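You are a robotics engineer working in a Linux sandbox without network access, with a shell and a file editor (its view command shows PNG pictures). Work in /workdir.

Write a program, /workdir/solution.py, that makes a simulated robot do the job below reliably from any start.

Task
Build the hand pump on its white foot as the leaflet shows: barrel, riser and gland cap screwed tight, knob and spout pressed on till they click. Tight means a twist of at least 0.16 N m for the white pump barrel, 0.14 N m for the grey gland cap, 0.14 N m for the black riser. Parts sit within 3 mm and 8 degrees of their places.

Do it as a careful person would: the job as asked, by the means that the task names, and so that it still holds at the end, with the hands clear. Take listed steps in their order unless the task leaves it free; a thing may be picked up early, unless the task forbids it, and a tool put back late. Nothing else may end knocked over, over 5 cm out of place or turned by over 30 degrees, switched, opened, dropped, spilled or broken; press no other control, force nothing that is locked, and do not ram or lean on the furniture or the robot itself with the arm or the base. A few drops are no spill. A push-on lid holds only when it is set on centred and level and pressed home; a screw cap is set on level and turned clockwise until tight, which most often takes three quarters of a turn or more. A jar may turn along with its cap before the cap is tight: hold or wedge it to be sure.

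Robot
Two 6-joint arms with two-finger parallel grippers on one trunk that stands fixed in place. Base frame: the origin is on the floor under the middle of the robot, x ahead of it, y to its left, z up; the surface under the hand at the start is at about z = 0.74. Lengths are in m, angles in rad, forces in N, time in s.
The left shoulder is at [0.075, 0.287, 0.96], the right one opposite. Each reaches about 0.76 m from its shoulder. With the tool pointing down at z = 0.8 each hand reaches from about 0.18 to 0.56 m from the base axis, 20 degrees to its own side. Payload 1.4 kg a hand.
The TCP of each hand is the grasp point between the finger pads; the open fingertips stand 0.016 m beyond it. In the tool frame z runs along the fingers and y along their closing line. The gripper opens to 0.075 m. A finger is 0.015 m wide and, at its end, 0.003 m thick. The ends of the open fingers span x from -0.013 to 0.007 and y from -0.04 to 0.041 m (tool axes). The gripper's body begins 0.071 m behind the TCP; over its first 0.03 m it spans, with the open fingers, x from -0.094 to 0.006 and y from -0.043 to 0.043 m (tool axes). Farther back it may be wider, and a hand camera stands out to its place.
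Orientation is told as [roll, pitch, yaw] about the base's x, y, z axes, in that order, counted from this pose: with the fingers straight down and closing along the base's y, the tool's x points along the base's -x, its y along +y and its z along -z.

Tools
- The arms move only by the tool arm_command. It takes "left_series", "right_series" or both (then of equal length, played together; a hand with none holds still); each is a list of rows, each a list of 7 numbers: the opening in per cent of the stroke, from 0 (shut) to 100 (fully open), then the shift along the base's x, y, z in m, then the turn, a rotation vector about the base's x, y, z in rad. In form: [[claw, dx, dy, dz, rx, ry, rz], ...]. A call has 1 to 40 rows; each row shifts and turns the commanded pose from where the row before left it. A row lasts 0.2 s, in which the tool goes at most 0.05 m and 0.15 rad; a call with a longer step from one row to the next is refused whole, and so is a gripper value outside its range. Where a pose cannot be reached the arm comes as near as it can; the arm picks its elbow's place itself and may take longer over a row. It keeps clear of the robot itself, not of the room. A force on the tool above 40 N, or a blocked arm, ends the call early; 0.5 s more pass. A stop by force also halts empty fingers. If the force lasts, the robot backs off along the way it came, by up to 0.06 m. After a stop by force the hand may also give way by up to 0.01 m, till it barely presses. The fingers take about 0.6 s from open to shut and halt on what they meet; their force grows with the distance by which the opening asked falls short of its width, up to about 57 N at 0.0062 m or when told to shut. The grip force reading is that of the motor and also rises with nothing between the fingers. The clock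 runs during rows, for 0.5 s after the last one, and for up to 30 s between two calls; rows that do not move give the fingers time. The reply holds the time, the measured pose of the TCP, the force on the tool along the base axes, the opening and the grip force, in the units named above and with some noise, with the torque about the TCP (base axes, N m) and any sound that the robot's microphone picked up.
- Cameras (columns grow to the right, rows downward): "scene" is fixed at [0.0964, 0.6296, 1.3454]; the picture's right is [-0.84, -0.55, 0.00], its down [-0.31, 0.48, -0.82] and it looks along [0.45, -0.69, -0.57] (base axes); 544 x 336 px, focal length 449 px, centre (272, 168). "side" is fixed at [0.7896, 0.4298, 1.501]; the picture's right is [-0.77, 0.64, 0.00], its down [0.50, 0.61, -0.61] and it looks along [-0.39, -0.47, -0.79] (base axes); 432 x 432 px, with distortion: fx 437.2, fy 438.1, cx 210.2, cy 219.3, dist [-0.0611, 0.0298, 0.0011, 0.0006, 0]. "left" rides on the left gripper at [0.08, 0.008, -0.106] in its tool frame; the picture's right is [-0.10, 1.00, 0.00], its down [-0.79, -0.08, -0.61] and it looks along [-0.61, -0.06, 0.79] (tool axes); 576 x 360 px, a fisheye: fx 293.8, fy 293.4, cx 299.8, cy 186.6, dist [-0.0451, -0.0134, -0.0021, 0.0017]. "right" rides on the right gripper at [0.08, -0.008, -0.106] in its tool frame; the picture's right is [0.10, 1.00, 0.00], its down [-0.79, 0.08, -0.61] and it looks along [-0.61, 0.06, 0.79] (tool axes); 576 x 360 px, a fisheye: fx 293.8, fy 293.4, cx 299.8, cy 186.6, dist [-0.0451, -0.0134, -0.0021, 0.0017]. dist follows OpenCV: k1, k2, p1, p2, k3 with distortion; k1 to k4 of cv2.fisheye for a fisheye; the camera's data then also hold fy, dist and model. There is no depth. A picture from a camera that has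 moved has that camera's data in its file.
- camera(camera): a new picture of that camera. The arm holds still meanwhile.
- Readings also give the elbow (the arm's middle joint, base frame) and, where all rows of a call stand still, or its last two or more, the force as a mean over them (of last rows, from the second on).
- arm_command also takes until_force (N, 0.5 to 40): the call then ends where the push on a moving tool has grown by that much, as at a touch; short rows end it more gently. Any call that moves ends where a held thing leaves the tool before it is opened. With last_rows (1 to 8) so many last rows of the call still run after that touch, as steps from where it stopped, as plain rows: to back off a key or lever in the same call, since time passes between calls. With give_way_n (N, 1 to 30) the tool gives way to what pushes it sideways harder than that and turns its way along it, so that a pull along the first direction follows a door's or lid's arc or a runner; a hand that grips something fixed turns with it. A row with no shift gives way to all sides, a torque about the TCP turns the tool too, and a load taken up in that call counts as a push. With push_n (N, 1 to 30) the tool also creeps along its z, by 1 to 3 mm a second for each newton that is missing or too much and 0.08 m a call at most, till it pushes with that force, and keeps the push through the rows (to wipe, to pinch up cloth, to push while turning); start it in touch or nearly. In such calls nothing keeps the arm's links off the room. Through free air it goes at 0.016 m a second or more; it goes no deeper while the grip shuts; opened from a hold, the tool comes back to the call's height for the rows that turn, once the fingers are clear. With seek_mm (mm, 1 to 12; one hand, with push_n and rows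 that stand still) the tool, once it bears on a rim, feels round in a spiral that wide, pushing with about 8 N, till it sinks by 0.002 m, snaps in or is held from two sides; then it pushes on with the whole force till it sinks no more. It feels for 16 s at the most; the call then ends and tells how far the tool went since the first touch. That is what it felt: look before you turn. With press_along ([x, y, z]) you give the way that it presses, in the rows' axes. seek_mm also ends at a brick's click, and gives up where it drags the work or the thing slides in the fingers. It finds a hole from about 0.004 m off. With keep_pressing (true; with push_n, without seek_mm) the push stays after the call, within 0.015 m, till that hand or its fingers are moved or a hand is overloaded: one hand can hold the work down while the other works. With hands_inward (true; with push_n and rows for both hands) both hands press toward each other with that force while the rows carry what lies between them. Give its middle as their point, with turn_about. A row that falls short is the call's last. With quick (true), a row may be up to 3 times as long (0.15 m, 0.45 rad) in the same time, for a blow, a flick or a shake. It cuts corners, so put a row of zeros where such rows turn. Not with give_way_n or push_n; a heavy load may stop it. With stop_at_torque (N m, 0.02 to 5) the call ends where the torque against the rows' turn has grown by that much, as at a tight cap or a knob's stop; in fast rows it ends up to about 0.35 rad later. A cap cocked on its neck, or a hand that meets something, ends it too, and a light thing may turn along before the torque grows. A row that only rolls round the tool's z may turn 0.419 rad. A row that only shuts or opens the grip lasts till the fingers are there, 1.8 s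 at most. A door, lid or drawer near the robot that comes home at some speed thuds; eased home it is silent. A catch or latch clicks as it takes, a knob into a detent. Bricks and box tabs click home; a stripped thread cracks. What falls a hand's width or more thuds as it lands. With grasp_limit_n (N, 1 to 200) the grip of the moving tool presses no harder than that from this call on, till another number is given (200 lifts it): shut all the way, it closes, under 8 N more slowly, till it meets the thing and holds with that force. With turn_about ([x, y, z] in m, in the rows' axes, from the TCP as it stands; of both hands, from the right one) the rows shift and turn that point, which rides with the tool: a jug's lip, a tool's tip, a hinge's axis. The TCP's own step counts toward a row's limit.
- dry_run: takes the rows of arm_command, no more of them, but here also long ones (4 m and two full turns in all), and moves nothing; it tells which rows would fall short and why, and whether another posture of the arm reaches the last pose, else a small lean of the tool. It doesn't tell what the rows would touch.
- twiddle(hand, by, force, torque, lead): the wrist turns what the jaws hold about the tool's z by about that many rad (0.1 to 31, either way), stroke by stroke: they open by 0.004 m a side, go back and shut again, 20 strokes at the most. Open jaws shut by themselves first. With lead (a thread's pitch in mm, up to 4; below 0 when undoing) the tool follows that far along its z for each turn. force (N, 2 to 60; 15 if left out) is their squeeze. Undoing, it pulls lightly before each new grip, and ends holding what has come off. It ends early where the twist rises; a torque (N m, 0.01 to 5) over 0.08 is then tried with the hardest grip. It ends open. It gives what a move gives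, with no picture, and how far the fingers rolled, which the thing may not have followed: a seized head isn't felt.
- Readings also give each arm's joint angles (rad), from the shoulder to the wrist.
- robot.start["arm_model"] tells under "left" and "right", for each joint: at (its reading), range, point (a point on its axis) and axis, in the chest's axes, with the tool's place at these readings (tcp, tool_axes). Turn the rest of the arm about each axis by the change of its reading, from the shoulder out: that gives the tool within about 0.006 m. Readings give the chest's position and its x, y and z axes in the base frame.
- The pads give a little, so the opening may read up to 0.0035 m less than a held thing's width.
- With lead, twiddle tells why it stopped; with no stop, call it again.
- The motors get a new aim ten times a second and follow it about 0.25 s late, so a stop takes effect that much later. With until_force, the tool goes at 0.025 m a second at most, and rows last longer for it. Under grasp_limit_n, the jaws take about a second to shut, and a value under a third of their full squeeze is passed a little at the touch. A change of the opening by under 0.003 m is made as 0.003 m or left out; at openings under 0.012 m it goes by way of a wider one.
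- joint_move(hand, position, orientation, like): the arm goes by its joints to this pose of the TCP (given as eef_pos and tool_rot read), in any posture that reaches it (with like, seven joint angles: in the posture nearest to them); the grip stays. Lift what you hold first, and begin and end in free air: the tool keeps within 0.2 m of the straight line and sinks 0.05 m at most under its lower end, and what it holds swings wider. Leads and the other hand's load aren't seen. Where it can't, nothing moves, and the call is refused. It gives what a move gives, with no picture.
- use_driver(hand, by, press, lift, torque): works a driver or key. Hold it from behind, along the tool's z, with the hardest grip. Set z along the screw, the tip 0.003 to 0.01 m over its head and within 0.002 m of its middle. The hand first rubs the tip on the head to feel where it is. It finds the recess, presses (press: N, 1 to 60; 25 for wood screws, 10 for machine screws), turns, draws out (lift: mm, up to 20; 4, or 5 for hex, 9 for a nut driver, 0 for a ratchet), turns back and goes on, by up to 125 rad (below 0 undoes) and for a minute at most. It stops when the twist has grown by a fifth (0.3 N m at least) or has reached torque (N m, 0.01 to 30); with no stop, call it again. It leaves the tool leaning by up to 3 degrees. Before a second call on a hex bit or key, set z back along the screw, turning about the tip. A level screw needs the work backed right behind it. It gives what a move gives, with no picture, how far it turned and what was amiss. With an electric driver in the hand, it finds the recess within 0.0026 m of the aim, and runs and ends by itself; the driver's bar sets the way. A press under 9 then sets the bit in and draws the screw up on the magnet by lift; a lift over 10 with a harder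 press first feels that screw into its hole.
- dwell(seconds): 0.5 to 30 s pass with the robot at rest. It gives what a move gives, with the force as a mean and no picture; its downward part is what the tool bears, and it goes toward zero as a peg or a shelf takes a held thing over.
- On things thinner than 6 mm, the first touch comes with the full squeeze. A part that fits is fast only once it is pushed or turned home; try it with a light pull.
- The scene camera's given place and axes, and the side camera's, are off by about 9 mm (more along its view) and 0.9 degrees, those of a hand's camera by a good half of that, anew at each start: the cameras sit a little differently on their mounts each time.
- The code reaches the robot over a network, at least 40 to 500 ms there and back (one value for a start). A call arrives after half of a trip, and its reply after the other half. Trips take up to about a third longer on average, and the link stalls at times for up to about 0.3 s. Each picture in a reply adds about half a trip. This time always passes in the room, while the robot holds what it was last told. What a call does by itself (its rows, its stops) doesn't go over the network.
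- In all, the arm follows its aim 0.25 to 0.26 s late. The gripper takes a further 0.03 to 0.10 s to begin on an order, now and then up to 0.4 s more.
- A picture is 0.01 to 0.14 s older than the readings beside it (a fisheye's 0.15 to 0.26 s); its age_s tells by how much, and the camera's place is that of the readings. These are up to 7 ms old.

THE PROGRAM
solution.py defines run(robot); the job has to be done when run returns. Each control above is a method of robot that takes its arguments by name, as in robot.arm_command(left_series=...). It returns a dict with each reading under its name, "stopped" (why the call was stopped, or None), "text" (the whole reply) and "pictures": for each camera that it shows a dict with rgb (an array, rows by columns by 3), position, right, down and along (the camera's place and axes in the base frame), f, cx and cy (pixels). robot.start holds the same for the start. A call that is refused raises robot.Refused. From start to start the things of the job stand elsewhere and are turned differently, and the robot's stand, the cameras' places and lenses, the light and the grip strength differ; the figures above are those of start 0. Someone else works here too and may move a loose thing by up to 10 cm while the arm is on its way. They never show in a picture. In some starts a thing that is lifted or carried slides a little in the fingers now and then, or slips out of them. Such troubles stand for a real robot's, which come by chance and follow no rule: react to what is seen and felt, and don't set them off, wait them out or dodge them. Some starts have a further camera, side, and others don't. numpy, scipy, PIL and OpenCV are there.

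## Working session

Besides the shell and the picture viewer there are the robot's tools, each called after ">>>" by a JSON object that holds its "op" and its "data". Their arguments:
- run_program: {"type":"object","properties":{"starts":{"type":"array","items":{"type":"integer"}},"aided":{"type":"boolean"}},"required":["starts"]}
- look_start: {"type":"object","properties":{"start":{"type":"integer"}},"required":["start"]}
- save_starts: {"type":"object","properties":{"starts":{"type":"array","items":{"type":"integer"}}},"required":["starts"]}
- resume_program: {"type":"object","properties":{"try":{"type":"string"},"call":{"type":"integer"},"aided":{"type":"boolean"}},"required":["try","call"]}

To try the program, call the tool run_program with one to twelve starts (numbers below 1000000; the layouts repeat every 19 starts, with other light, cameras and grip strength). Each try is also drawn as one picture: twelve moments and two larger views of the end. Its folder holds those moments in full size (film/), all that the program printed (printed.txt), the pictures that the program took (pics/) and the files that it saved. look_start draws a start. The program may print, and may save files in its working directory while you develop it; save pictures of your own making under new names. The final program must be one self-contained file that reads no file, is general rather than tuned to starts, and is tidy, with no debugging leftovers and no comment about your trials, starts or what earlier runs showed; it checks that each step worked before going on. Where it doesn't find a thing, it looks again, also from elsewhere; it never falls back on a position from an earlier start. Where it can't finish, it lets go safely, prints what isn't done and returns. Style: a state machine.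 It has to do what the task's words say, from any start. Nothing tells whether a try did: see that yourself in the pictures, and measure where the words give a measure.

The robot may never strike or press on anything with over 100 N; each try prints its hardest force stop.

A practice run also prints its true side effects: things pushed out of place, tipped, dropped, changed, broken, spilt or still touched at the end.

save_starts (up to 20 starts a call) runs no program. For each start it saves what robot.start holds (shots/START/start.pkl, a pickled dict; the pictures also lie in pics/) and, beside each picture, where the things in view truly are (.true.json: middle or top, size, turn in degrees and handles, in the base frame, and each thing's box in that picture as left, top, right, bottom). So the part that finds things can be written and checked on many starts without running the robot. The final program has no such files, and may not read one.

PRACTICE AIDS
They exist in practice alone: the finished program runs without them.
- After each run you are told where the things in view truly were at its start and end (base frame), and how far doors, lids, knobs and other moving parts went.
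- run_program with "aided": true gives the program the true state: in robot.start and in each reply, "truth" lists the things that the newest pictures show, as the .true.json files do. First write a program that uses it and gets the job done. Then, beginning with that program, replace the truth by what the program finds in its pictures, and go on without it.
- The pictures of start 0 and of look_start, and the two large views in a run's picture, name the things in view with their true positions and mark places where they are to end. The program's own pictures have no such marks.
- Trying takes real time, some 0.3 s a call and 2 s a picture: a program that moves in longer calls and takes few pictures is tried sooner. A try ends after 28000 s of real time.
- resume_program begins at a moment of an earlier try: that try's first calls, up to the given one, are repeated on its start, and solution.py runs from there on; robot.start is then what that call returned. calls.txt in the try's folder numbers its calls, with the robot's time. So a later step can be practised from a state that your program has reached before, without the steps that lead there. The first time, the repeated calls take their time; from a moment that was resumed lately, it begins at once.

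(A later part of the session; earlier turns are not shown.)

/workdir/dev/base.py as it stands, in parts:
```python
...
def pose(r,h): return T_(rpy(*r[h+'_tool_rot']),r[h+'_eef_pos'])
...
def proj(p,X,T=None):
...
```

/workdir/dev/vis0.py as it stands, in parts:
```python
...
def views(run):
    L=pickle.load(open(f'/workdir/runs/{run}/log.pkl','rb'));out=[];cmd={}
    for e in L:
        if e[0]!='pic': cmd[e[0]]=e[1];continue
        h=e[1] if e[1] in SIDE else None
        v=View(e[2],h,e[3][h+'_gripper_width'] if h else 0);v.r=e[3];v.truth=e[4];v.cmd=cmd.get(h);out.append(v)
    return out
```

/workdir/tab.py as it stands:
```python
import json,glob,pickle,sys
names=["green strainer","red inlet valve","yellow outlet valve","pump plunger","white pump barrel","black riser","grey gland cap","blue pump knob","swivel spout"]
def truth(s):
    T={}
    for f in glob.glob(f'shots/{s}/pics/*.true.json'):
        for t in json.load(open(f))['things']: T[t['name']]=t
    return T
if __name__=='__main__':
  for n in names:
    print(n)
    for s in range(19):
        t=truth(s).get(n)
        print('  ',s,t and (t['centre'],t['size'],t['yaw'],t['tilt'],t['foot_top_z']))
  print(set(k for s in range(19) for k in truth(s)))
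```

View /workdir/start0/pics/000_scene.png

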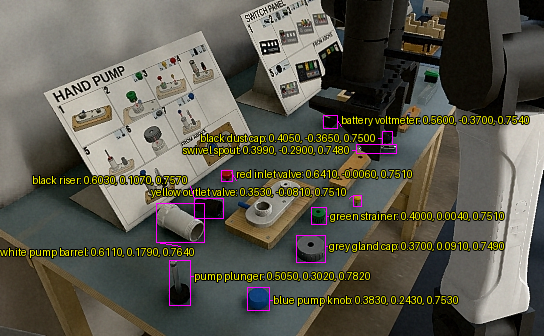

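View /workdir/start0/pics/000_side.png

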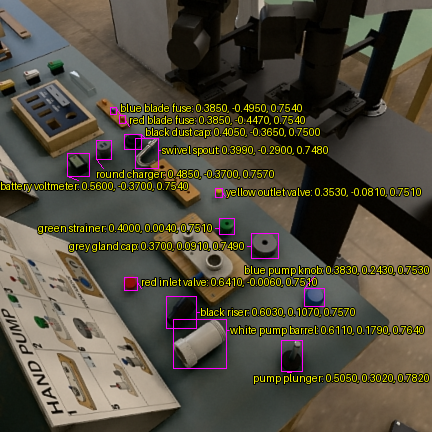

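```bash
cd /workdir; cat t4.py t5.py t7.py t8.py; ls runs dev v; python -c "
from tab import *
import pprint
T=truth(0)
for k,v in T.items(): print(k,{a:b for a,b in v.items() if a not in('name','box')})
"
```

```text
import sys;sys.path.insert(0,'dev')
from vis0 import *
from scipy.optimize import least_squares
# finger: front inner base, front inner pad end, tip inner, tip back, back-edge top, tip outer, kink1, kink2, base outer  (x, y beyond half width, z)
V0=np.array([[.007,.004,-.058],[.007,.003,-.05],[.007,0,.016],[-.004,0,.016],[-.055,.003,-.05],[.007,.002,.016],[.007,.006,-.008],[.007,.023,-.045],[.007,.023,-.058]])
E_=[(2,1),(3,4),(5,6),(6,7),(2,3),(2,5)]
def finger(V,w,h,step=.002):
    P=[];D=[]
    for sg in(1,-1):
        U=V*[1,sg,1]+[0,sg*w/2,0]
        for k,(a,b) in enumerate(E_):
            if k in (0,1,4,5) and w<.03: continue
            if k==0: continue
            n=[0,22,9,16,4,1][k];t=(np.arange(n)+.5)/n
            if k==1: t=t*.75
            if k==3: t=t*.9
            P.append(U[a]+t[:,None]*(U[b]-U[a]));D.append(np.tile((U[b]-U[a])/np.linalg.norm(U[b]-U[a]),(n,1)))
    return np.vstack(P),np.vstack(D)
def nominal(h):
    s=SIDE[h];z=np.array([-.6094,-.0600*s,.7905]);x=np.array([-.0995*s,.995,0]);x-=z*(x@z)/(z@z);x/=np.linalg.norm(x);z/=np.linalg.norm(z)
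    return T_(np.array([x,np.cross(z,x),z]).T,[.0796,.008*s,-.106])
if __name__=='__main__':
  obs={'A':{2:(197.3,215.7),5:(194.3,215),3:(200,201.7),6:(167.3,181.7),7:(99.3,121.7),8:(75,71.7),1:(142.7,100.7)},
       'B':{2:(357,201),5:(360,201),3:(350.7,183.3),6:(385,165.7),7:(454,89),8:(460.3,71),1:(409,84.3),0:(417.3,65.7)},
       'a':{2:(279,209),6:(263.3,173.3),7:(200.7,91.7)},'b':{2:(279,209),6:(295,172.7),7:(359.3,81),8:(361.7,60),0:(295,60.7)}}
  p=pickle.load(open('shots/1/start.pkl','rb'))['pictures']['left']
  def res(x):
    T=nominal('left')@twist(x[:6]);V=V0+x[6:].reshape(-1,3);r=[x[:3]/.005,x[3:6]/.005,x[6:]/.01,(V[2]-V0[2])*1e4,(V[[1,0,5,6,7,8],0]-.007)/.002]
    for k,o in obs.items():
        sg=1 if k in'Aa' else -1;w=.075 if k in'AB' else 0
        for i,uv in o.items(): r.append(proj(p,V[i]*[1,sg,1]+[0,sg*w/2,0],T)-(np.array([575,359])-uv+.33))
    return np.concatenate(r)
  s=least_squares(res,np.zeros(6+V0.size));print(s.x[:6]);print(V0+s.x[6:].reshape(-1,3));print(res(s.x)[42:].round(1))
import sys;sys.path.insert(0,'dev')
from vis0 import *
from t4 import nominal
# per finger: tip back, back top, tip outer, kink1, kink2, tip inner
V0=np.array([[-.004,0,.016],[-.055,.003,-.05],[.007,.002,.016],[.007,.006,-.010],[.007,.023,-.047],[.007,0,.016]])
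def finger(VV,w):
    P=[];D=[]
    for sg,V in zip((1,-1),VV):
        U=V*[1,sg,1]+[0,sg*w/2,0]
        for a,b,n,t0,t1 in [(0,1,20,.04,.6),(2,3,10,.08,.9),(3,4,16,.08,.9),(5,0,4,.25,.85),(5,2,1,0,1)]:
            if w<.03 and a in(0,5) and b!=2: continue
            t=t0+(t1-t0)*(np.arange(n)+.5)/n
            P.append(U[a]+t[:,None]*(U[b]-U[a]));D.append(np.tile((U[b]-U[a])/np.linalg.norm(U[b]-U[a]),(n,1)))
    return np.vstack(P),np.vstack(D)
groups=[]
for run in ['004_start0','004_start1','004_start4','004_start8']:
    vs=views(run)
    for h in SIDE:
        g=[]
        for lo,hi in[(.07,.08),(.03,.04),(-1,.001)]: g+=[v for v in vs if v.hand==h and lo<v.width<hi][:4]
        groups.append((h,g))
for s in range(19):
    d=pickle.load(open(f'shots/{s}/start.pkl','rb'))
    if s not in(0,1,4,8):
      for h in SIDE: groups.append((h,[View(d['pictures'][h],h,d[h+'_gripper_width'])]))
VV=np.array([V0,V0]);Ts=[]
for h,g in groups:
    best=None
    for dz in(-.008,0,.008):
        T=T_(np.eye(3),[0,0,dz])@inv(nominal(h));f=lambda v,T:finger(VV,v.width)
        T,q,_=fitpose(g[0],f,T,(.006,.01),(20,14,8,5,3))
        if best is None or q>best[0]: best=(q,T)
    Ts.append(best[1])
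nv=VV.size;sv=np.tile(np.array([[.004,.0005,.0003],[.01,.002,.002],[.0002,.001,.0002],[.0003,.004,.004],[.0005,.006,.002],[.0002,.0002,.0002]]).ravel(),2)
for R in(8,6,4,3,2,2,2,2):
    n=nv+6*len(groups);H=np.zeros((n,n));b=np.zeros(n);H[:nv,:nv]=np.diag(1/sv**2);b[:nv]=-(VV-V0).ravel()/sv**2;rs=[]
    for k,(h,g) in enumerate(groups):
        T=Ts[k];ix=np.r_[0:nv,nv+6*k:nv+6*k+6];E=T@nominal(h);e=np.r_[E[:3,3],lg(E[:3,:3])];sp=np.repeat([.004,.006],3)
        H[ix[nv:],ix[nv:]]+=1/sp**2;b[ix[nv:]]-=e/sp**2
        for v in g:
            P,Dt=finger(VV,v.width);uv,nn,off,st=measure(v,P,Dt,T,R);d,w=assign(off,st,np.zeros(len(P)),R/2.5)
            X=app(T,P);_,gr=grad(v,X,nn);gt=gr@T[:3,:3]
            Jv=np.stack([((finger(VV+1e-5*np.eye(nv)[i].reshape(VV.shape),v.width)[0]-P)*gt).sum(1)*1e5 for i in range(nv)],1)
            J=np.hstack([Jv,gr,np.cross(X,gr)]);w=w/(R/3)**2
            H[np.ix_(ix,ix)]+=J.T@(J*w[:,None]);b[ix]+=J.T@(w*d);rs.append(d[w>.5/(R/3)**2])
    x=np.linalg.solve(H,b);VV+=x[:nv].reshape(VV.shape)
    for k in range(len(groups)): Ts[k]=twist(x[nv+6*k:nv+6*k+6])@Ts[k]
    print(R,np.concatenate(rs).std())
print(VV)
ee=[]
for (h,g),T in zip(groups,Ts):
    E=inv(nominal(h))@inv(T);ee.append(np.r_[E[:3,3]*1e3,np.degrees(lg(E[:3,:3]))])
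ee=np.array(ee);print(ee[:8].round(1));print(ee.mean(0),ee.std(0))
pickle.dump((VV,Ts[:8]),open('dev/fing.pkl','wb'))
o=[]
for k,i in[(0,0),(1,4),(2,8),(3,0),(10,0),(21,0)]:
    v=groups[k][1][i];o.append(draw(v,[(v.px(app(Ts[k],finger(VV,v.width)[0])),(0,0,255))])[:480,140:1000])
cv2.imwrite('v/a.png',np.vstack([np.hstack(o[i:i+2]) for i in(0,2,4)]))
import sys;sys.path.insert(0,'dev')
from stat0 import *
VV,Tc=pickle.load(open('dev/fing.pkl','rb'))
runs={'004_start0':(.49,.02,0),'004_start1':(.59,.12,0),'004_start4':(.59,-.03,0),'004_start8':(.47,-.16,-np.pi/4)}
A=[]
for k,(run,f) in enumerate(runs.items()):
    S=T_(Rz(f[2]),[f[0],f[1],.74]);vs=[v for v in views(run) if v.hand][:44]
    for v in vs:
        v.run=run;v.Tc=Tc[2*k+(v.hand=='right')];mask_fingers(v,v.Tc);v.tool=pose(v.r,v.hand);A.append(v);v.S=S
for v,(T,q) in zip(A,pickle.load(open('dev/st1.pkl','rb'))): v.Ts=T
G=G0.copy();n=len(G)
def edges(v,T):
    P,Dt=station(G);k=st_vis(G,v,T,P);return P[k],Dt[k]
for it,R in enumerate((6,6,5,4,4,3,3,3,2,2,2,2,2,2)):
    P,Dt=station(G);dP=np.stack([(station(G+1e-6*e)[0]-P)*1e6 for e in np.eye(n)],2)
    H=np.eye(n)/.003**2;b=-(G-G0)/.003**2;H[1,1]=1e16;b[1]=0;back=[];rs=[]
    if it in(4,7):
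        for v in A: v.Ts,v.q,_=fitpose(v,edges,v.Ts,radii=(10,8,6,4,3))
    for v in A:
        T=v.Ts;k=st_vis(G,v,T,P);uv,nn,off,st=measure(v,P[k],Dt[k],T,R);d,w=assign(off,st,np.zeros(k.sum()),R/2.5)
        X=app(T,P[k]);_,g=grad(v,X,nn);Jg=np.einsum('ni,nij->nj',g@T[:3,:3],dP[k]);Jp=np.hstack([g,np.cross(X,g)])
        Hp=Jp.T@(Jp*w[:,None])+np.diag(np.repeat([1e4,1e2],3));B=Jp.T@(Jg*w[:,None]);bp=Jp.T@(w*d);Hi=np.linalg.inv(Hp)
        H+=Jg.T@(Jg*w[:,None])-B.T@Hi@B;b+=Jg.T@(w*d)-B.T@Hi@bp;back.append((Hi,B,bp));rs.append(d[w>.5]);v.q=w.mean();v.H=Hp;v.rms=d[w>.5].std()
    x=np.linalg.solve(H,b);G+=x
    for v,(Hi,B,bp) in zip(A,back): v.Ts=twist(Hi@(bp-B@x))@v.Ts
    print(R,np.concatenate(rs).std(),np.mean([v.q for v in A]))
print(dict(zip(NAMES,(G*1e3).round(2).tolist())))
pickle.dump((G,[dict(run=v.run,hand=v.hand,Ts=v.Ts,Tc=v.Tc,tool=v.tool,cmd=v.cmd,q=v.q,H=v.H,S=v.S,rms=v.rms,r=v.r,T=v.T) for v in A]),open('dev/st2.pkl','wb'))
print(np.array([v.rms for v in A]).round(2))
o=[draw(v,[(v.px(app(v.Ts,edges(v,v.Ts)[0])),(0,0,255))],2)[300:,150:1000] for v in sorted(A,key=lambda v:np.linalg.norm(v.Ts[:3,3]))[2:14:3]]
cv2.imwrite('v/a.png',np.vstack([np.hstack(o[i:i+2]) for i in(0,2)]))
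import sys;sys.path.insert(0,'dev')
from stat0 import *
from scipy.optimize import least_squares
G,A=pickle.load(open('dev/st2.pkl','rb'))
def grav(h,q):
    # gravity torque shapes on the six joints (unit masses)
    s=SIDE[h];a=q[1];b=q[1]+q[2]-A2;c=q[1]+q[2]+q[3]
    def U(q):
        a=q[1];b=q[1]+q[2]-A2;c=q[1]+q[2]+q[3];T=fk(h,q)
        z1=L1*np.cos(a);z2=z1+L2*np.cos(b);z3=z2+L3*np.cos(c)
        return 9.81*(1.5*z1/2+1.0*(z1+z2)/2+.45*z2+.4*z3+.7*(T@[-.044,0,-.1,1])[2])
    return np.array([-(U(q+1e-6*e)-U(q))/1e-6 for e in np.eye(6)])
for v in A:
    v['q']=ik(v['hand'],v['tool']);v['g']=grav(v['hand'],v['q']);v['e']=v['q']-ik(v['hand'],v['cmd'])
    w,U=np.linalg.eigh(v['H']);v['L']=(U*np.sqrt(1/(1/w*9+1e-8))).T
prev={}
for v in A:
    k=(v['run'],v['hand']);v['d']=v['q']-prev.get(k,ik(v['hand'],tilt([.25,.36*SIDE[v['hand']],.97],0,0)));prev[k]=v['q']
def run(rn,feats,verbose=True):
    B=[v for v in A if v['run']==rn and v['rms']<.43];nf=len(feats);m=6*nf+6
    def err(x,v):
        S=twist([*x[:3],0,0,x[3]],v['S'][:3,3])@v['S'];k=5+m*(v['hand']=='right');y=x[k:k+m]
        F={'d':np.tanh(v['d']/.02),'o':np.ones(6),'g':v['g'],'s':v['q']-[.4,.7,1.4,.6,1.57,0],'e':v['e'],'sg':np.tanh(v['e']/.003),'gs':np.tanh(v['g']/.05),'q2':(v['q']-[.4,.7,1.4,.6,1.57,0])**2}
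        q=v['q']+sum(y[6+6*i:12+6*i]*F[f] for i,f in enumerate(feats))
        Tp=twist(y[:6])@v['Tc']@inv(fk(v['hand'],q))@S;Tm=v['Ts'].copy();Tm[:3,3]*=1.0526+x[4]
        E=Tm@inv(Tp);return np.r_[E[:3,3],lg(E[:3,:3])],Tm,Tp
    def res(x):
        r=[x[:4]/.1,x[4:5]/.1]
        for k in(5,5+m): r+=[x[k:k+3]/.001,x[k+3:k+6]/.01,x[k+6:k+m]/.1]
        for v in B: r.append(v['L']@err(x,v)[0])
        return np.concatenate(r)
    x=np.zeros(5+2*m)
    for it in range(6):
        r=res(x)
        if it in(0,1,3): J=np.stack([(res(x+1e-6*e)-r)*1e6 for e in np.eye(len(x))],1)
        w=1/np.sqrt(1+r*r/4) if it else np.ones(len(r));x=x-np.linalg.solve(J.T@(J*w[:,None]),J.T@(w*r))
    r=res(x);cost=(2*4*(np.sqrt(1+r*r/4)-1)).sum()
    E=np.array([np.r_[(Tm[:3,3]-Tp[:3,3])*1e3,np.degrees(e[3:])] for e,Tm,Tp in (err(x,v) for v in B)])
    print(rn,feats,'cost',round(cost),len(r),'rms',E.std(0).round(2),'st',x[:5].round(4))
    if verbose:
      for k in(5,5+m): print(x[k:k+m].reshape(-1,6).round(4))
if __name__=='__main__':
  for rn in ['004_start0','004_start1','004_start4','004_start8']:
    run(rn,['o','g','d']);run(rn,['o','g','e'],0);run(rn,['o','g','sg'],0);run(rn,['o','g','d','e'],0)
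dev:
__pycache__
base.py
fing.pkl
st1.pkl
st2.pkl
stat0.py
vis0.py

runs:
002_start0
003_start0
004_start0
004_start1
004_start4
004_start8
005_start3

v:
a.png
b.png
c.png
d.png
g0.png
g1.png
green strainer {'centre': [0.4, 0.004, 0.751], 'size': [0.03, 0.03, 0.022], 'yaw': -174.0, 'tilt': 0, 'foot_top_z': [0.74, 0.762]}
red inlet valve {'centre': [0.641, -0.006, 0.751], 'size': [0.025, 0.025, 0.023], 'yaw': 86.0, 'tilt': 0, 'foot_top_z': [0.74, 0.763]}
yellow outlet valve {'centre': [0.353, -0.081, 0.751], 'size': [0.016, 0.016, 0.023], 'yaw': 117.0, 'tilt': 0, 'foot_top_z': [0.74, 0.763]}
pump plunger {'centre': [0.505, 0.302, 0.782], 'size': [0.034, 0.034, 0.085], 'yaw': 104.0, 'tilt': 0, 'foot_top_z': [0.74, 0.825]}
white pump barrel {'centre': [0.611, 0.179, 0.764], 'size': [0.05, 0.05, 0.085], 'yaw': 178.0, 'tilt': 93, 'foot_top_z': [0.737, 0.791]}
black riser {'centre': [0.603, 0.107, 0.757], 'size': [0.034, 0.034, 0.052], 'yaw': 15.0, 'tilt': 90, 'foot_top_z': [0.74, 0.774]}
grey gland cap {'centre': [0.37, 0.091, 0.749], 'size': [0.054, 0.054, 0.018], 'yaw': 141.0, 'tilt': 0, 'foot_top_z': [0.74, 0.758]}
blue pump knob {'centre': [0.383, 0.243, 0.753], 'size': [0.036, 0.036, 0.026], 'yaw': 179.0, 'tilt': 0, 'foot_top_z': [0.74, 0.766]}
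swivel spout {'centre': [0.399, -0.29, 0.748], 'size': [0.019, 0.061, 0.096], 'yaw': 17.0, 'tilt': 93, 'foot_top_z': [0.736, 0.761]}
black dust cap {'centre': [0.405, -0.365, 0.75], 'size': [0.044, 0.044, 0.021], 'yaw': -90.0, 'tilt': 0, 'foot_top_z': [0.74, 0.761]}
round charger {'centre': [0.485, -0.37, 0.757], 'size': [0.037, 0.037, 0.035], 'yaw': -90.0, 'tilt': 0, 'foot_top_z': [0.74, 0.775]}
red blade fuse {'centre': [0.385, -0.447, 0.754], 'size': [0.019, 0.006, 0.019], 'yaw': -90.0, 'tilt': 0, 'foot_top_z': [0.744, 0.763]}
battery voltmeter {'centre': [0.56, -0.37, 0.754], 'size': [0.049, 0.03, 0.028], 'yaw': -90.0, 'tilt': 0, 'foot_top_z': [0.74, 0.768]}
blue blade fuse {'centre': [0.385, -0.495, 0.754], 'size': [0.019, 0.006, 0.019], 'yaw': -90.0, 'tilt': 0, 'foot_top_z': [0.744, 0.763]}
```

```bash
cd /workdir; ls runs/004_start0/pics | grep png | tr '\n' ' ' | cut -c1-1800; echo; python - <<'E'
import sys;sys.path.insert(0,'dev')
from vis0 import *
for run in ['004_start0','004_start1']:
    vs=[v for v in views(run)]
    for i,v in enumerate(vs):
        if v.hand and i>=44:
            t=pose(v.r,v.hand)[:3,3]
            near=min(v.truth,key=lambda x:np.linalg.norm(np.array(x['centre'])-t)) if v.truth else None
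            print(run,i,v.hand,t.round(2),round(v.width,3),near and near['name'],near and round(np.linalg.norm(np.array(near['centre'])-v.T[:3,3]),2))
E
```

```text
000_left.png 000_right.png 000_scene.png 000_side.png 005_left.png 007_left.png 010_left.png 012_left.png 015_left.png 017_left.png 020_left.png 022_left.png 023_scene.png 025_left.png 027_left.png 030_left.png 032_left.png 034_left.png 037_left.png 039_left.png 041_left.png 042_scene.png 044_left.png 047_left.png 049_left.png 051_left.png 054_left.png 057_left.png 061_right.png 063_right.png 065_right.png 068_right.png 070_right.png 073_right.png 075_right.png 078_right.png 079_scene.png 081_right.png 083_right.png 086_right.png 088_right.png 091_right.png 093_right.png 096_right.png 098_right.png 099_scene.png 101_right.png 103_right.png 105_right.png 108_right.png 110_right.png 113_right.png 118_left.png 122_left.png 127_left.png 131_left.png 136_left.png 142_right.png 148_right.png 152_right.png 157_right.png 161_right.png 165_right.png 171_left.png 175_left.png 180_left.png 184_left.png 189_left.png 194_left.png 199_left.png 203_left.png 209_left.png 213_left.png 217_left.png 223_left.png 227_left.png 231_left.png 236_left.png 240_left.png 246_left.png 250_left.png 254_left.png 258_left.png 263_left.png 268_right.png 272_right.png 277_right.png 281_right.png 285_right.png 

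004_start0 44 right [ 0.37 -0.13  0.91] 0.037 yellow outlet valve 0.27
004_start0 45 right [ 0.31 -0.08  0.88] 0.0 yellow outlet valve 0.23
004_start0 46 right [ 0.41 -0.06  0.93] 0.075 yellow outlet valve 0.28
004_start0 47 right [ 0.37 -0.15  0.91] 0.075 yellow outlet valve 0.24
004_start0 48 left [0.4  0.   0.83] 0.075 green strainer 0.2
004_start0 49 left [0.39 0.01 0.83] 0.075 green strainer 0.2
004_start0 50 left [0.38 0.01 0.82] 0.075 green strainer 0.19
004_start0 51 left [0.39 0.03 0.82] 0.075 green strainer 0.19
004_start0 52 left [0.38 0.03 0.82] 0.075 green strainer 0.18
004_start0 53 right [ 0.61 -0.02  0.83] 0.075 red inlet valve 0.19
004_start0 54 right [ 0.35 -0.08  0.83] 0.075 yellow outlet valve 0.2
004_start0 55 right [ 0.34 -0.09  0.83] 0.075 yellow outlet valve 0.19
004_start0 56 right [ 0.34 -0.1   0.82] 0.075 yellow outlet valve 0.19
004_start0 57 right [ 0.33 -0.09  0.82] 0.075 yellow outlet valve 0.19
004_start0 58 right [ 0.33 -0.1   0.82] 0.075 yellow outlet valve 0.18
004_start0 59 left [0.5  0.3  0.87] 0.075 pump plunger 0.21
004_start0 60 left [0.49 0.3  0.86] 0.075 pump plunger 0.2
004_start0 61 left [0.48 0.29 0.87] 0.075 pump plunger 0.19
004_start0 62 left [0.48 0.31 0.87] 0.075 pump plunger 0.19
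004_start0 63 left [0.47 0.3  0.87] 0.075 pump plunger 0.19
004_start0 64 left [0.6  0.18 0.82] 0.075 white pump barrel 0.18
004_start0 65 left [0.59 0.17 0.84] 0.075 white pump barrel 0.19
004_start0 66 left [0.58 0.18 0.84] 0.075 white pump barrel 0.18
004_start0 67 left [0.58 0.1  0.83] 0.075 black riser 0.19
004_start0 68 left [0.59 0.12 0.83] 0.075 black riser 0.19
004_start0 69 left [0.57 0.12 0.83] 0.075 black riser 0.18
004_start0 70 left [0.37 0.09 0.83] 0.075 grey gland cap 0.2
004_start0 71 left [0.36 0.1  0.83] 0.075 grey gland cap 0.19
004_start0 72 left [0.34 0.09 0.82] 0.075 grey gland cap 0.19
004_start0 73 left [0.35 0.11 0.82] 0.075 grey gland cap 0.19
004_start0 74 left [0.34 0.11 0.82] 0.075 grey gland cap 0.19
004_start0 75 left [0.38 0.24 0.83] 0.075 blue pump knob 0.23
004_start0 76 left [0.37 0.25 0.82] 0.075 blue pump knob 0.24
004_start0 77 left [0.36 0.24 0.82] 0.075 blue pump knob 0.23
004_start0 78 left [0.36 0.26 0.82] 0.075 blue pump knob 0.25
004_start0 79 left [0.35 0.25 0.82] 0.075 blue pump knob 0.24
004_start0 80 right [ 0.4  -0.29  0.83] 0.075 swivel spout 0.2
004_start0 81 right [ 0.38 -0.29  0.83] 0.075 swivel spout 0.19
004_start0 82 right [ 0.37 -0.3   0.82] 0.075 swivel spout 0.19
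004_start0 83 right [ 0.37 -0.28  0.82] 0.075 swivel spout 0.19
004_start0 84 right [ 0.36 -0.29  0.82] 0.075 swivel spout 0.19
004_start1 44 right [0.49 0.04 0.9 ] 0.038 yellow outlet valve 0.21
004_start1 45 right [0.49 0.01 0.94] 0.0 yellow outlet valve 0.27
004_start1 46 right [ 0.49 -0.12  0.91] 0.075 red inlet valve 0.24
004_start1 47 right [ 0.52 -0.02  0.91] 0.075 black riser 0.29
004_start1 48 left [0.46 0.4  0.83] 0.075 green strainer 0.2
004_start1 49 left [0.46 0.39 0.83] 0.075 green strainer 0.19
004_start1 50 left [0.45 0.38 0.83] 0.075 green strainer 0.19
004_start1 51 left [0.44 0.4  0.82] 0.075 green strainer 0.19
004_start1 52 left [0.43 0.39 0.82] 0.075 green strainer 0.19
004_start1 53 right [ 0.42 -0.14  0.83] 0.075 red inlet valve 0.2
004_start1 54 right [ 0.41 -0.14  0.83] 0.075 red inlet valve 0.19
004_start1 55 right [ 0.4  -0.16  0.82] 0.075 red inlet valve 0.19
004_start1 56 right [ 0.39 -0.14  0.82] 0.075 red inlet valve 0.19
004_start1 57 right [ 0.39 -0.15  0.82] 0.075 red inlet valve 0.19
004_start1 58 left [0.44 0.04 0.83] 0.075 yellow outlet valve 0.2
004_start1 59 left [0.43 0.04 0.83] 0.075 yellow outlet valve 0.2
004_start1 60 left [0.41 0.04 0.83] 0.075 yellow outlet valve 0.19
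004_start1 61 left [0.42 0.06 0.82] 0.075 yellow outlet valve 0.19
004_start1 62 left [0.41 0.06 0.82] 0.075 yellow outlet valve 0.18
004_start1 63 left [0.56 0.29 0.88] 0.075 pump plunger 0.21
004_start1 64 left [0.55 0.28 0.86] 0.075 pump plunger 0.19
004_start1 65 left [0.55 0.3  0.86] 0.075 pump plunger 0.19
004_start1 66 left [0.54 0.29 0.87] 0.075 pump plunger 0.19
004_start1 67 left [0.7  0.11 0.84] 0.075 white pump barrel 0.18
004_start1 68 right [ 0.59 -0.05  0.83] 0.075 black riser 0.19
004_start1 69 right [ 0.58 -0.03  0.84] 0.075 black riser 0.19
004_start1 70 right [ 0.57 -0.05  0.83] 0.075 black riser 0.18
004_start1 71 left [0.47 0.31 0.83] 0.075 grey gland cap 0.2
004_start1 72 left [0.46 0.31 0.83] 0.075 grey gland cap 0.19
004_start1 73 left [0.45 0.3  0.82] 0.075 grey gland cap 0.19
004_start1 74 left [0.45 0.32 0.82] 0.075 grey gland cap 0.19
004_start1 75 left [0.44 0.31 0.82] 0.075 grey gland cap 0.19
004_start1 76 left [0.47 0.17 0.83] 0.075 blue pump knob 0.2
004_start1 77 left [0.46 0.18 0.83] 0.075 blue pump knob 0.19
004_start1 78 left [0.44 0.17 0.83] 0.075 blue pump knob 0.19
004_start1 79 left [0.45 0.19 0.82] 0.075 blue pump knob 0.19
004_start1 80 left [0.44 0.18 0.82] 0.075 blue pump knob 0.18
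004_start1 81 left [0.48 0.12 0.83] 0.075 swivel spout 0.2
004_start1 82 left [0.47 0.12 0.83] 0.075 swivel spout 0.2
004_start1 83 left [0.46 0.12 0.83] 0.075 swivel spout 0.19
004_start1 84 left [0.47 0.14 0.82] 0.075 blue pump knob 0.15
004_start1 85 left [0.46 0.13 0.82] 0.075 swivel spout 0.19
```

```bash
cd /workdir; python - <<'E'
from tab import *
import numpy as np
short=['str','red','yel','plu','bar','ris','cap','kno','spo']
for s in range(19):
    T=truth(s);o=[]
    for n,k in zip(names,short):
        t=T.get(n)
        o.append(f"{k} {t['centre'][0]:.2f},{t['centre'][1]:+.2f}" if t else k+' ?         ')
    d=T.get('black dust cap')
    print(s,' '.join(o),'| st',d and (round(d['centre'][0]+.076,2),round(d['centre'][1]+.395,2)))
E
```

```text
0 str 0.40,+0.00 red 0.64,-0.01 yel 0.35,-0.08 plu 0.51,+0.30 bar 0.61,+0.18 ris 0.60,+0.11 cap 0.37,+0.09 kno 0.38,+0.24 spo 0.40,-0.29 | st (0.48, 0.03)
1 str 0.47,+0.39 red 0.42,-0.14 yel 0.44,+0.04 plu 0.57,+0.29 bar 0.73,+0.10 ris 0.60,-0.03 cap 0.47,+0.31 kno 0.47,+0.17 spo 0.48,+0.12 | st (0.58, 0.13)
2 str 0.59,+0.02 red 0.54,-0.23 yel 0.30,-0.12 plu 0.69,-0.17 bar 0.38,-0.06 ris 0.39,-0.25 cap 0.53,+0.05 kno 0.66,+0.09 spo 0.43,-0.34 | st (0.21, 0.03)
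3 str 0.38,-0.07 red 0.59,-0.04 yel 0.34,+0.12 plu 0.42,+0.27 bar 0.52,+0.27 ris 0.64,+0.04 cap 0.44,+0.17 kno 0.45,+0.33 spo 0.52,-0.18 | st (0.48, 0.03)
4 str 0.44,-0.29 red 0.44,+0.00 yel 0.50,+0.07 plu 0.56,+0.15 bar 0.74,+0.23 ris 0.43,-0.20 cap 0.45,-0.06 kno 0.50,+0.16 spo 0.51,-0.30 | st (0.58, -0.02)
5 str 0.54,-0.17 red 0.39,-0.02 yel 0.47,+0.02 plu 0.65,+0.03 bar 0.55,+0.17 ris 0.44,-0.10 cap 0.45,+0.17 kno 0.68,+0.22 spo 0.62,-0.32 | st None
6 str 0.39,+0.03 red 0.55,-0.11 yel 0.45,-0.23 plu 0.36,+0.13 bar 0.47,+0.29 ris 0.61,+0.00 cap 0.59,+0.20 kno 0.38,+0.21 spo 0.45,-0.07 | st (0.48, 0.08)
7 str 0.34,+0.14 red 0.49,-0.27 yel 0.50,-0.22 plu 0.45,+0.14 bar 0.53,+0.23 ris 0.59,+0.01 cap 0.60,-0.10 kno 0.59,+0.10 spo 0.35,-0.23 | st (0.48, -0.02)
8 str 0.68,-0.07 red 0.40,-0.05 yel 0.47,-0.30 plu 0.34,-0.10 bar 0.56,-0.22 ris 0.40,-0.29 cap 0.57,+0.10 kno 0.59,-0.05 spo 0.38,-0.39 | st (0.21, 0.03)
9 str 0.39,+0.13 red 0.63,-0.11 yel 0.38,+0.19 plu 0.51,+0.33 bar 0.57,+0.05 ris 0.33,-0.16 cap 0.41,+0.28 kno 0.57,+0.38 spo 0.52,-0.11 | st (0.48, 0.08)
10 str 0.48,+0.18 red 0.36,-0.20 yel 0.57,-0.28 plu 0.63,-0.07 bar 0.65,+0.09 ris 0.54,+0.00 cap 0.37,-0.05 kno 0.41,+0.04 spo 0.58,-0.11 | st (0.48, -0.12)
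11 str 0.39,+0.03 red 0.53,-0.22 yel 0.34,-0.02 plu 0.58,+0.32 bar 0.59,+0.19 ris 0.39,-0.22 cap 0.59,-0.04 kno 0.41,+0.30 spo 0.37,-0.10 | st (0.48, 0.08)
12 str 0.33,+0.20 red 0.37,+0.05 yel 0.37,+0.12 plu 0.41,+0.24 bar 0.46,+0.38 ris 0.54,-0.03 cap 0.52,+0.30 kno 0.60,+0.27 spo 0.55,-0.17 | st (0.48, 0.13)
13 str 0.53,-0.21 red 0.65,-0.07 yel 0.58,-0.36 plu 0.45,-0.04 bar 0.65,+0.08 ris 0.61,-0.20 cap 0.50,+0.17 kno 0.45,+0.24 spo 0.37,-0.31 | st (0.53, -0.02)
14 str 0.35,+0.40 red 0.54,-0.20 yel 0.47,-0.14 plu 0.49,+0.33 bar 0.64,+0.18 ris 0.54,-0.09 cap 0.40,+0.07 kno 0.38,+0.34 spo 0.38,-0.23 | st (0.48, 0.08)
15 str 0.51,+0.28 red 0.58,+0.04 yel 0.33,+0.03 plu 0.35,+0.10 bar 0.61,+0.31 ris 0.59,+0.13 cap 0.52,+0.41 kno 0.44,+0.28 spo 0.64,-0.08 | st (0.48, 0.13)
16 str 0.62,-0.06 red 0.38,-0.04 yel 0.58,+0.07 plu 0.38,+0.33 bar 0.62,+0.26 ris 0.38,+0.07 cap 0.43,+0.24 kno 0.52,+0.20 spo 0.47,-0.17 | st (0.48, 0.03)
17 str 0.38,+0.02 red 0.38,-0.14 yel 0.50,-0.17 plu 0.57,+0.21 bar 0.40,+0.14 ris 0.51,-0.26 cap 0.46,+0.24 kno 0.53,+0.15 spo 0.33,-0.33 | st (0.48, -0.02)
18 str 0.60,+0.20 red 0.39,+0.09 yel 0.34,-0.04 plu 0.62,+0.05 bar 0.57,+0.27 ris 0.60,-0.20 cap 0.34,+0.36 kno 0.33,+0.06 spo 0.51,-0.07 | st (0.48, 0.08)
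```

```bash
cd /workdir; cat > dev/cl.py <<'E'
from vis0 import *
vs=views('004_start0');v1=views('004_start1')
def crop(v,name,R=55,s=4):
    t=[x for x in v.truth if x['name']==name][0];u=proj(v.p,t['centre'])
    im=cv2.copyMakeBorder(v.rgb[...,::-1],R,R,R,R,0);u=np.rint(u).astype(int)
    im=im[u[1]:u[1]+2*R,u[0]:u[0]+2*R][::-1,::-1];im=(255*(im/255.)**.6).astype(np.uint8)
    return cv2.resize(im,(440,440),interpolation=cv2.INTER_CUBIC)
o=[crop(vs[52],'green strainer',40),crop(v1[57],'red inlet valve',40),crop(vs[53],'red inlet valve',40),crop(vs[58],'yellow outlet valve',40),crop(vs[63],'pump plunger',80),crop(vs[66],'white pump barrel',95),crop(vs[69],'black riser',65),crop(v1[70],'black riser',65),crop(vs[74],'grey gland cap',60),crop(v1[80],'blue pump knob',50),crop(vs[84],'swivel spout',95),crop(v1[67],'white pump barrel',95)]
cv2.imwrite('/workdir/v/a.png',np.vstack([np.hstack(o[i:i+4]) for i in(0,4,8)]))
E
cd dev; python cl.py
```

```text
(no output)
```

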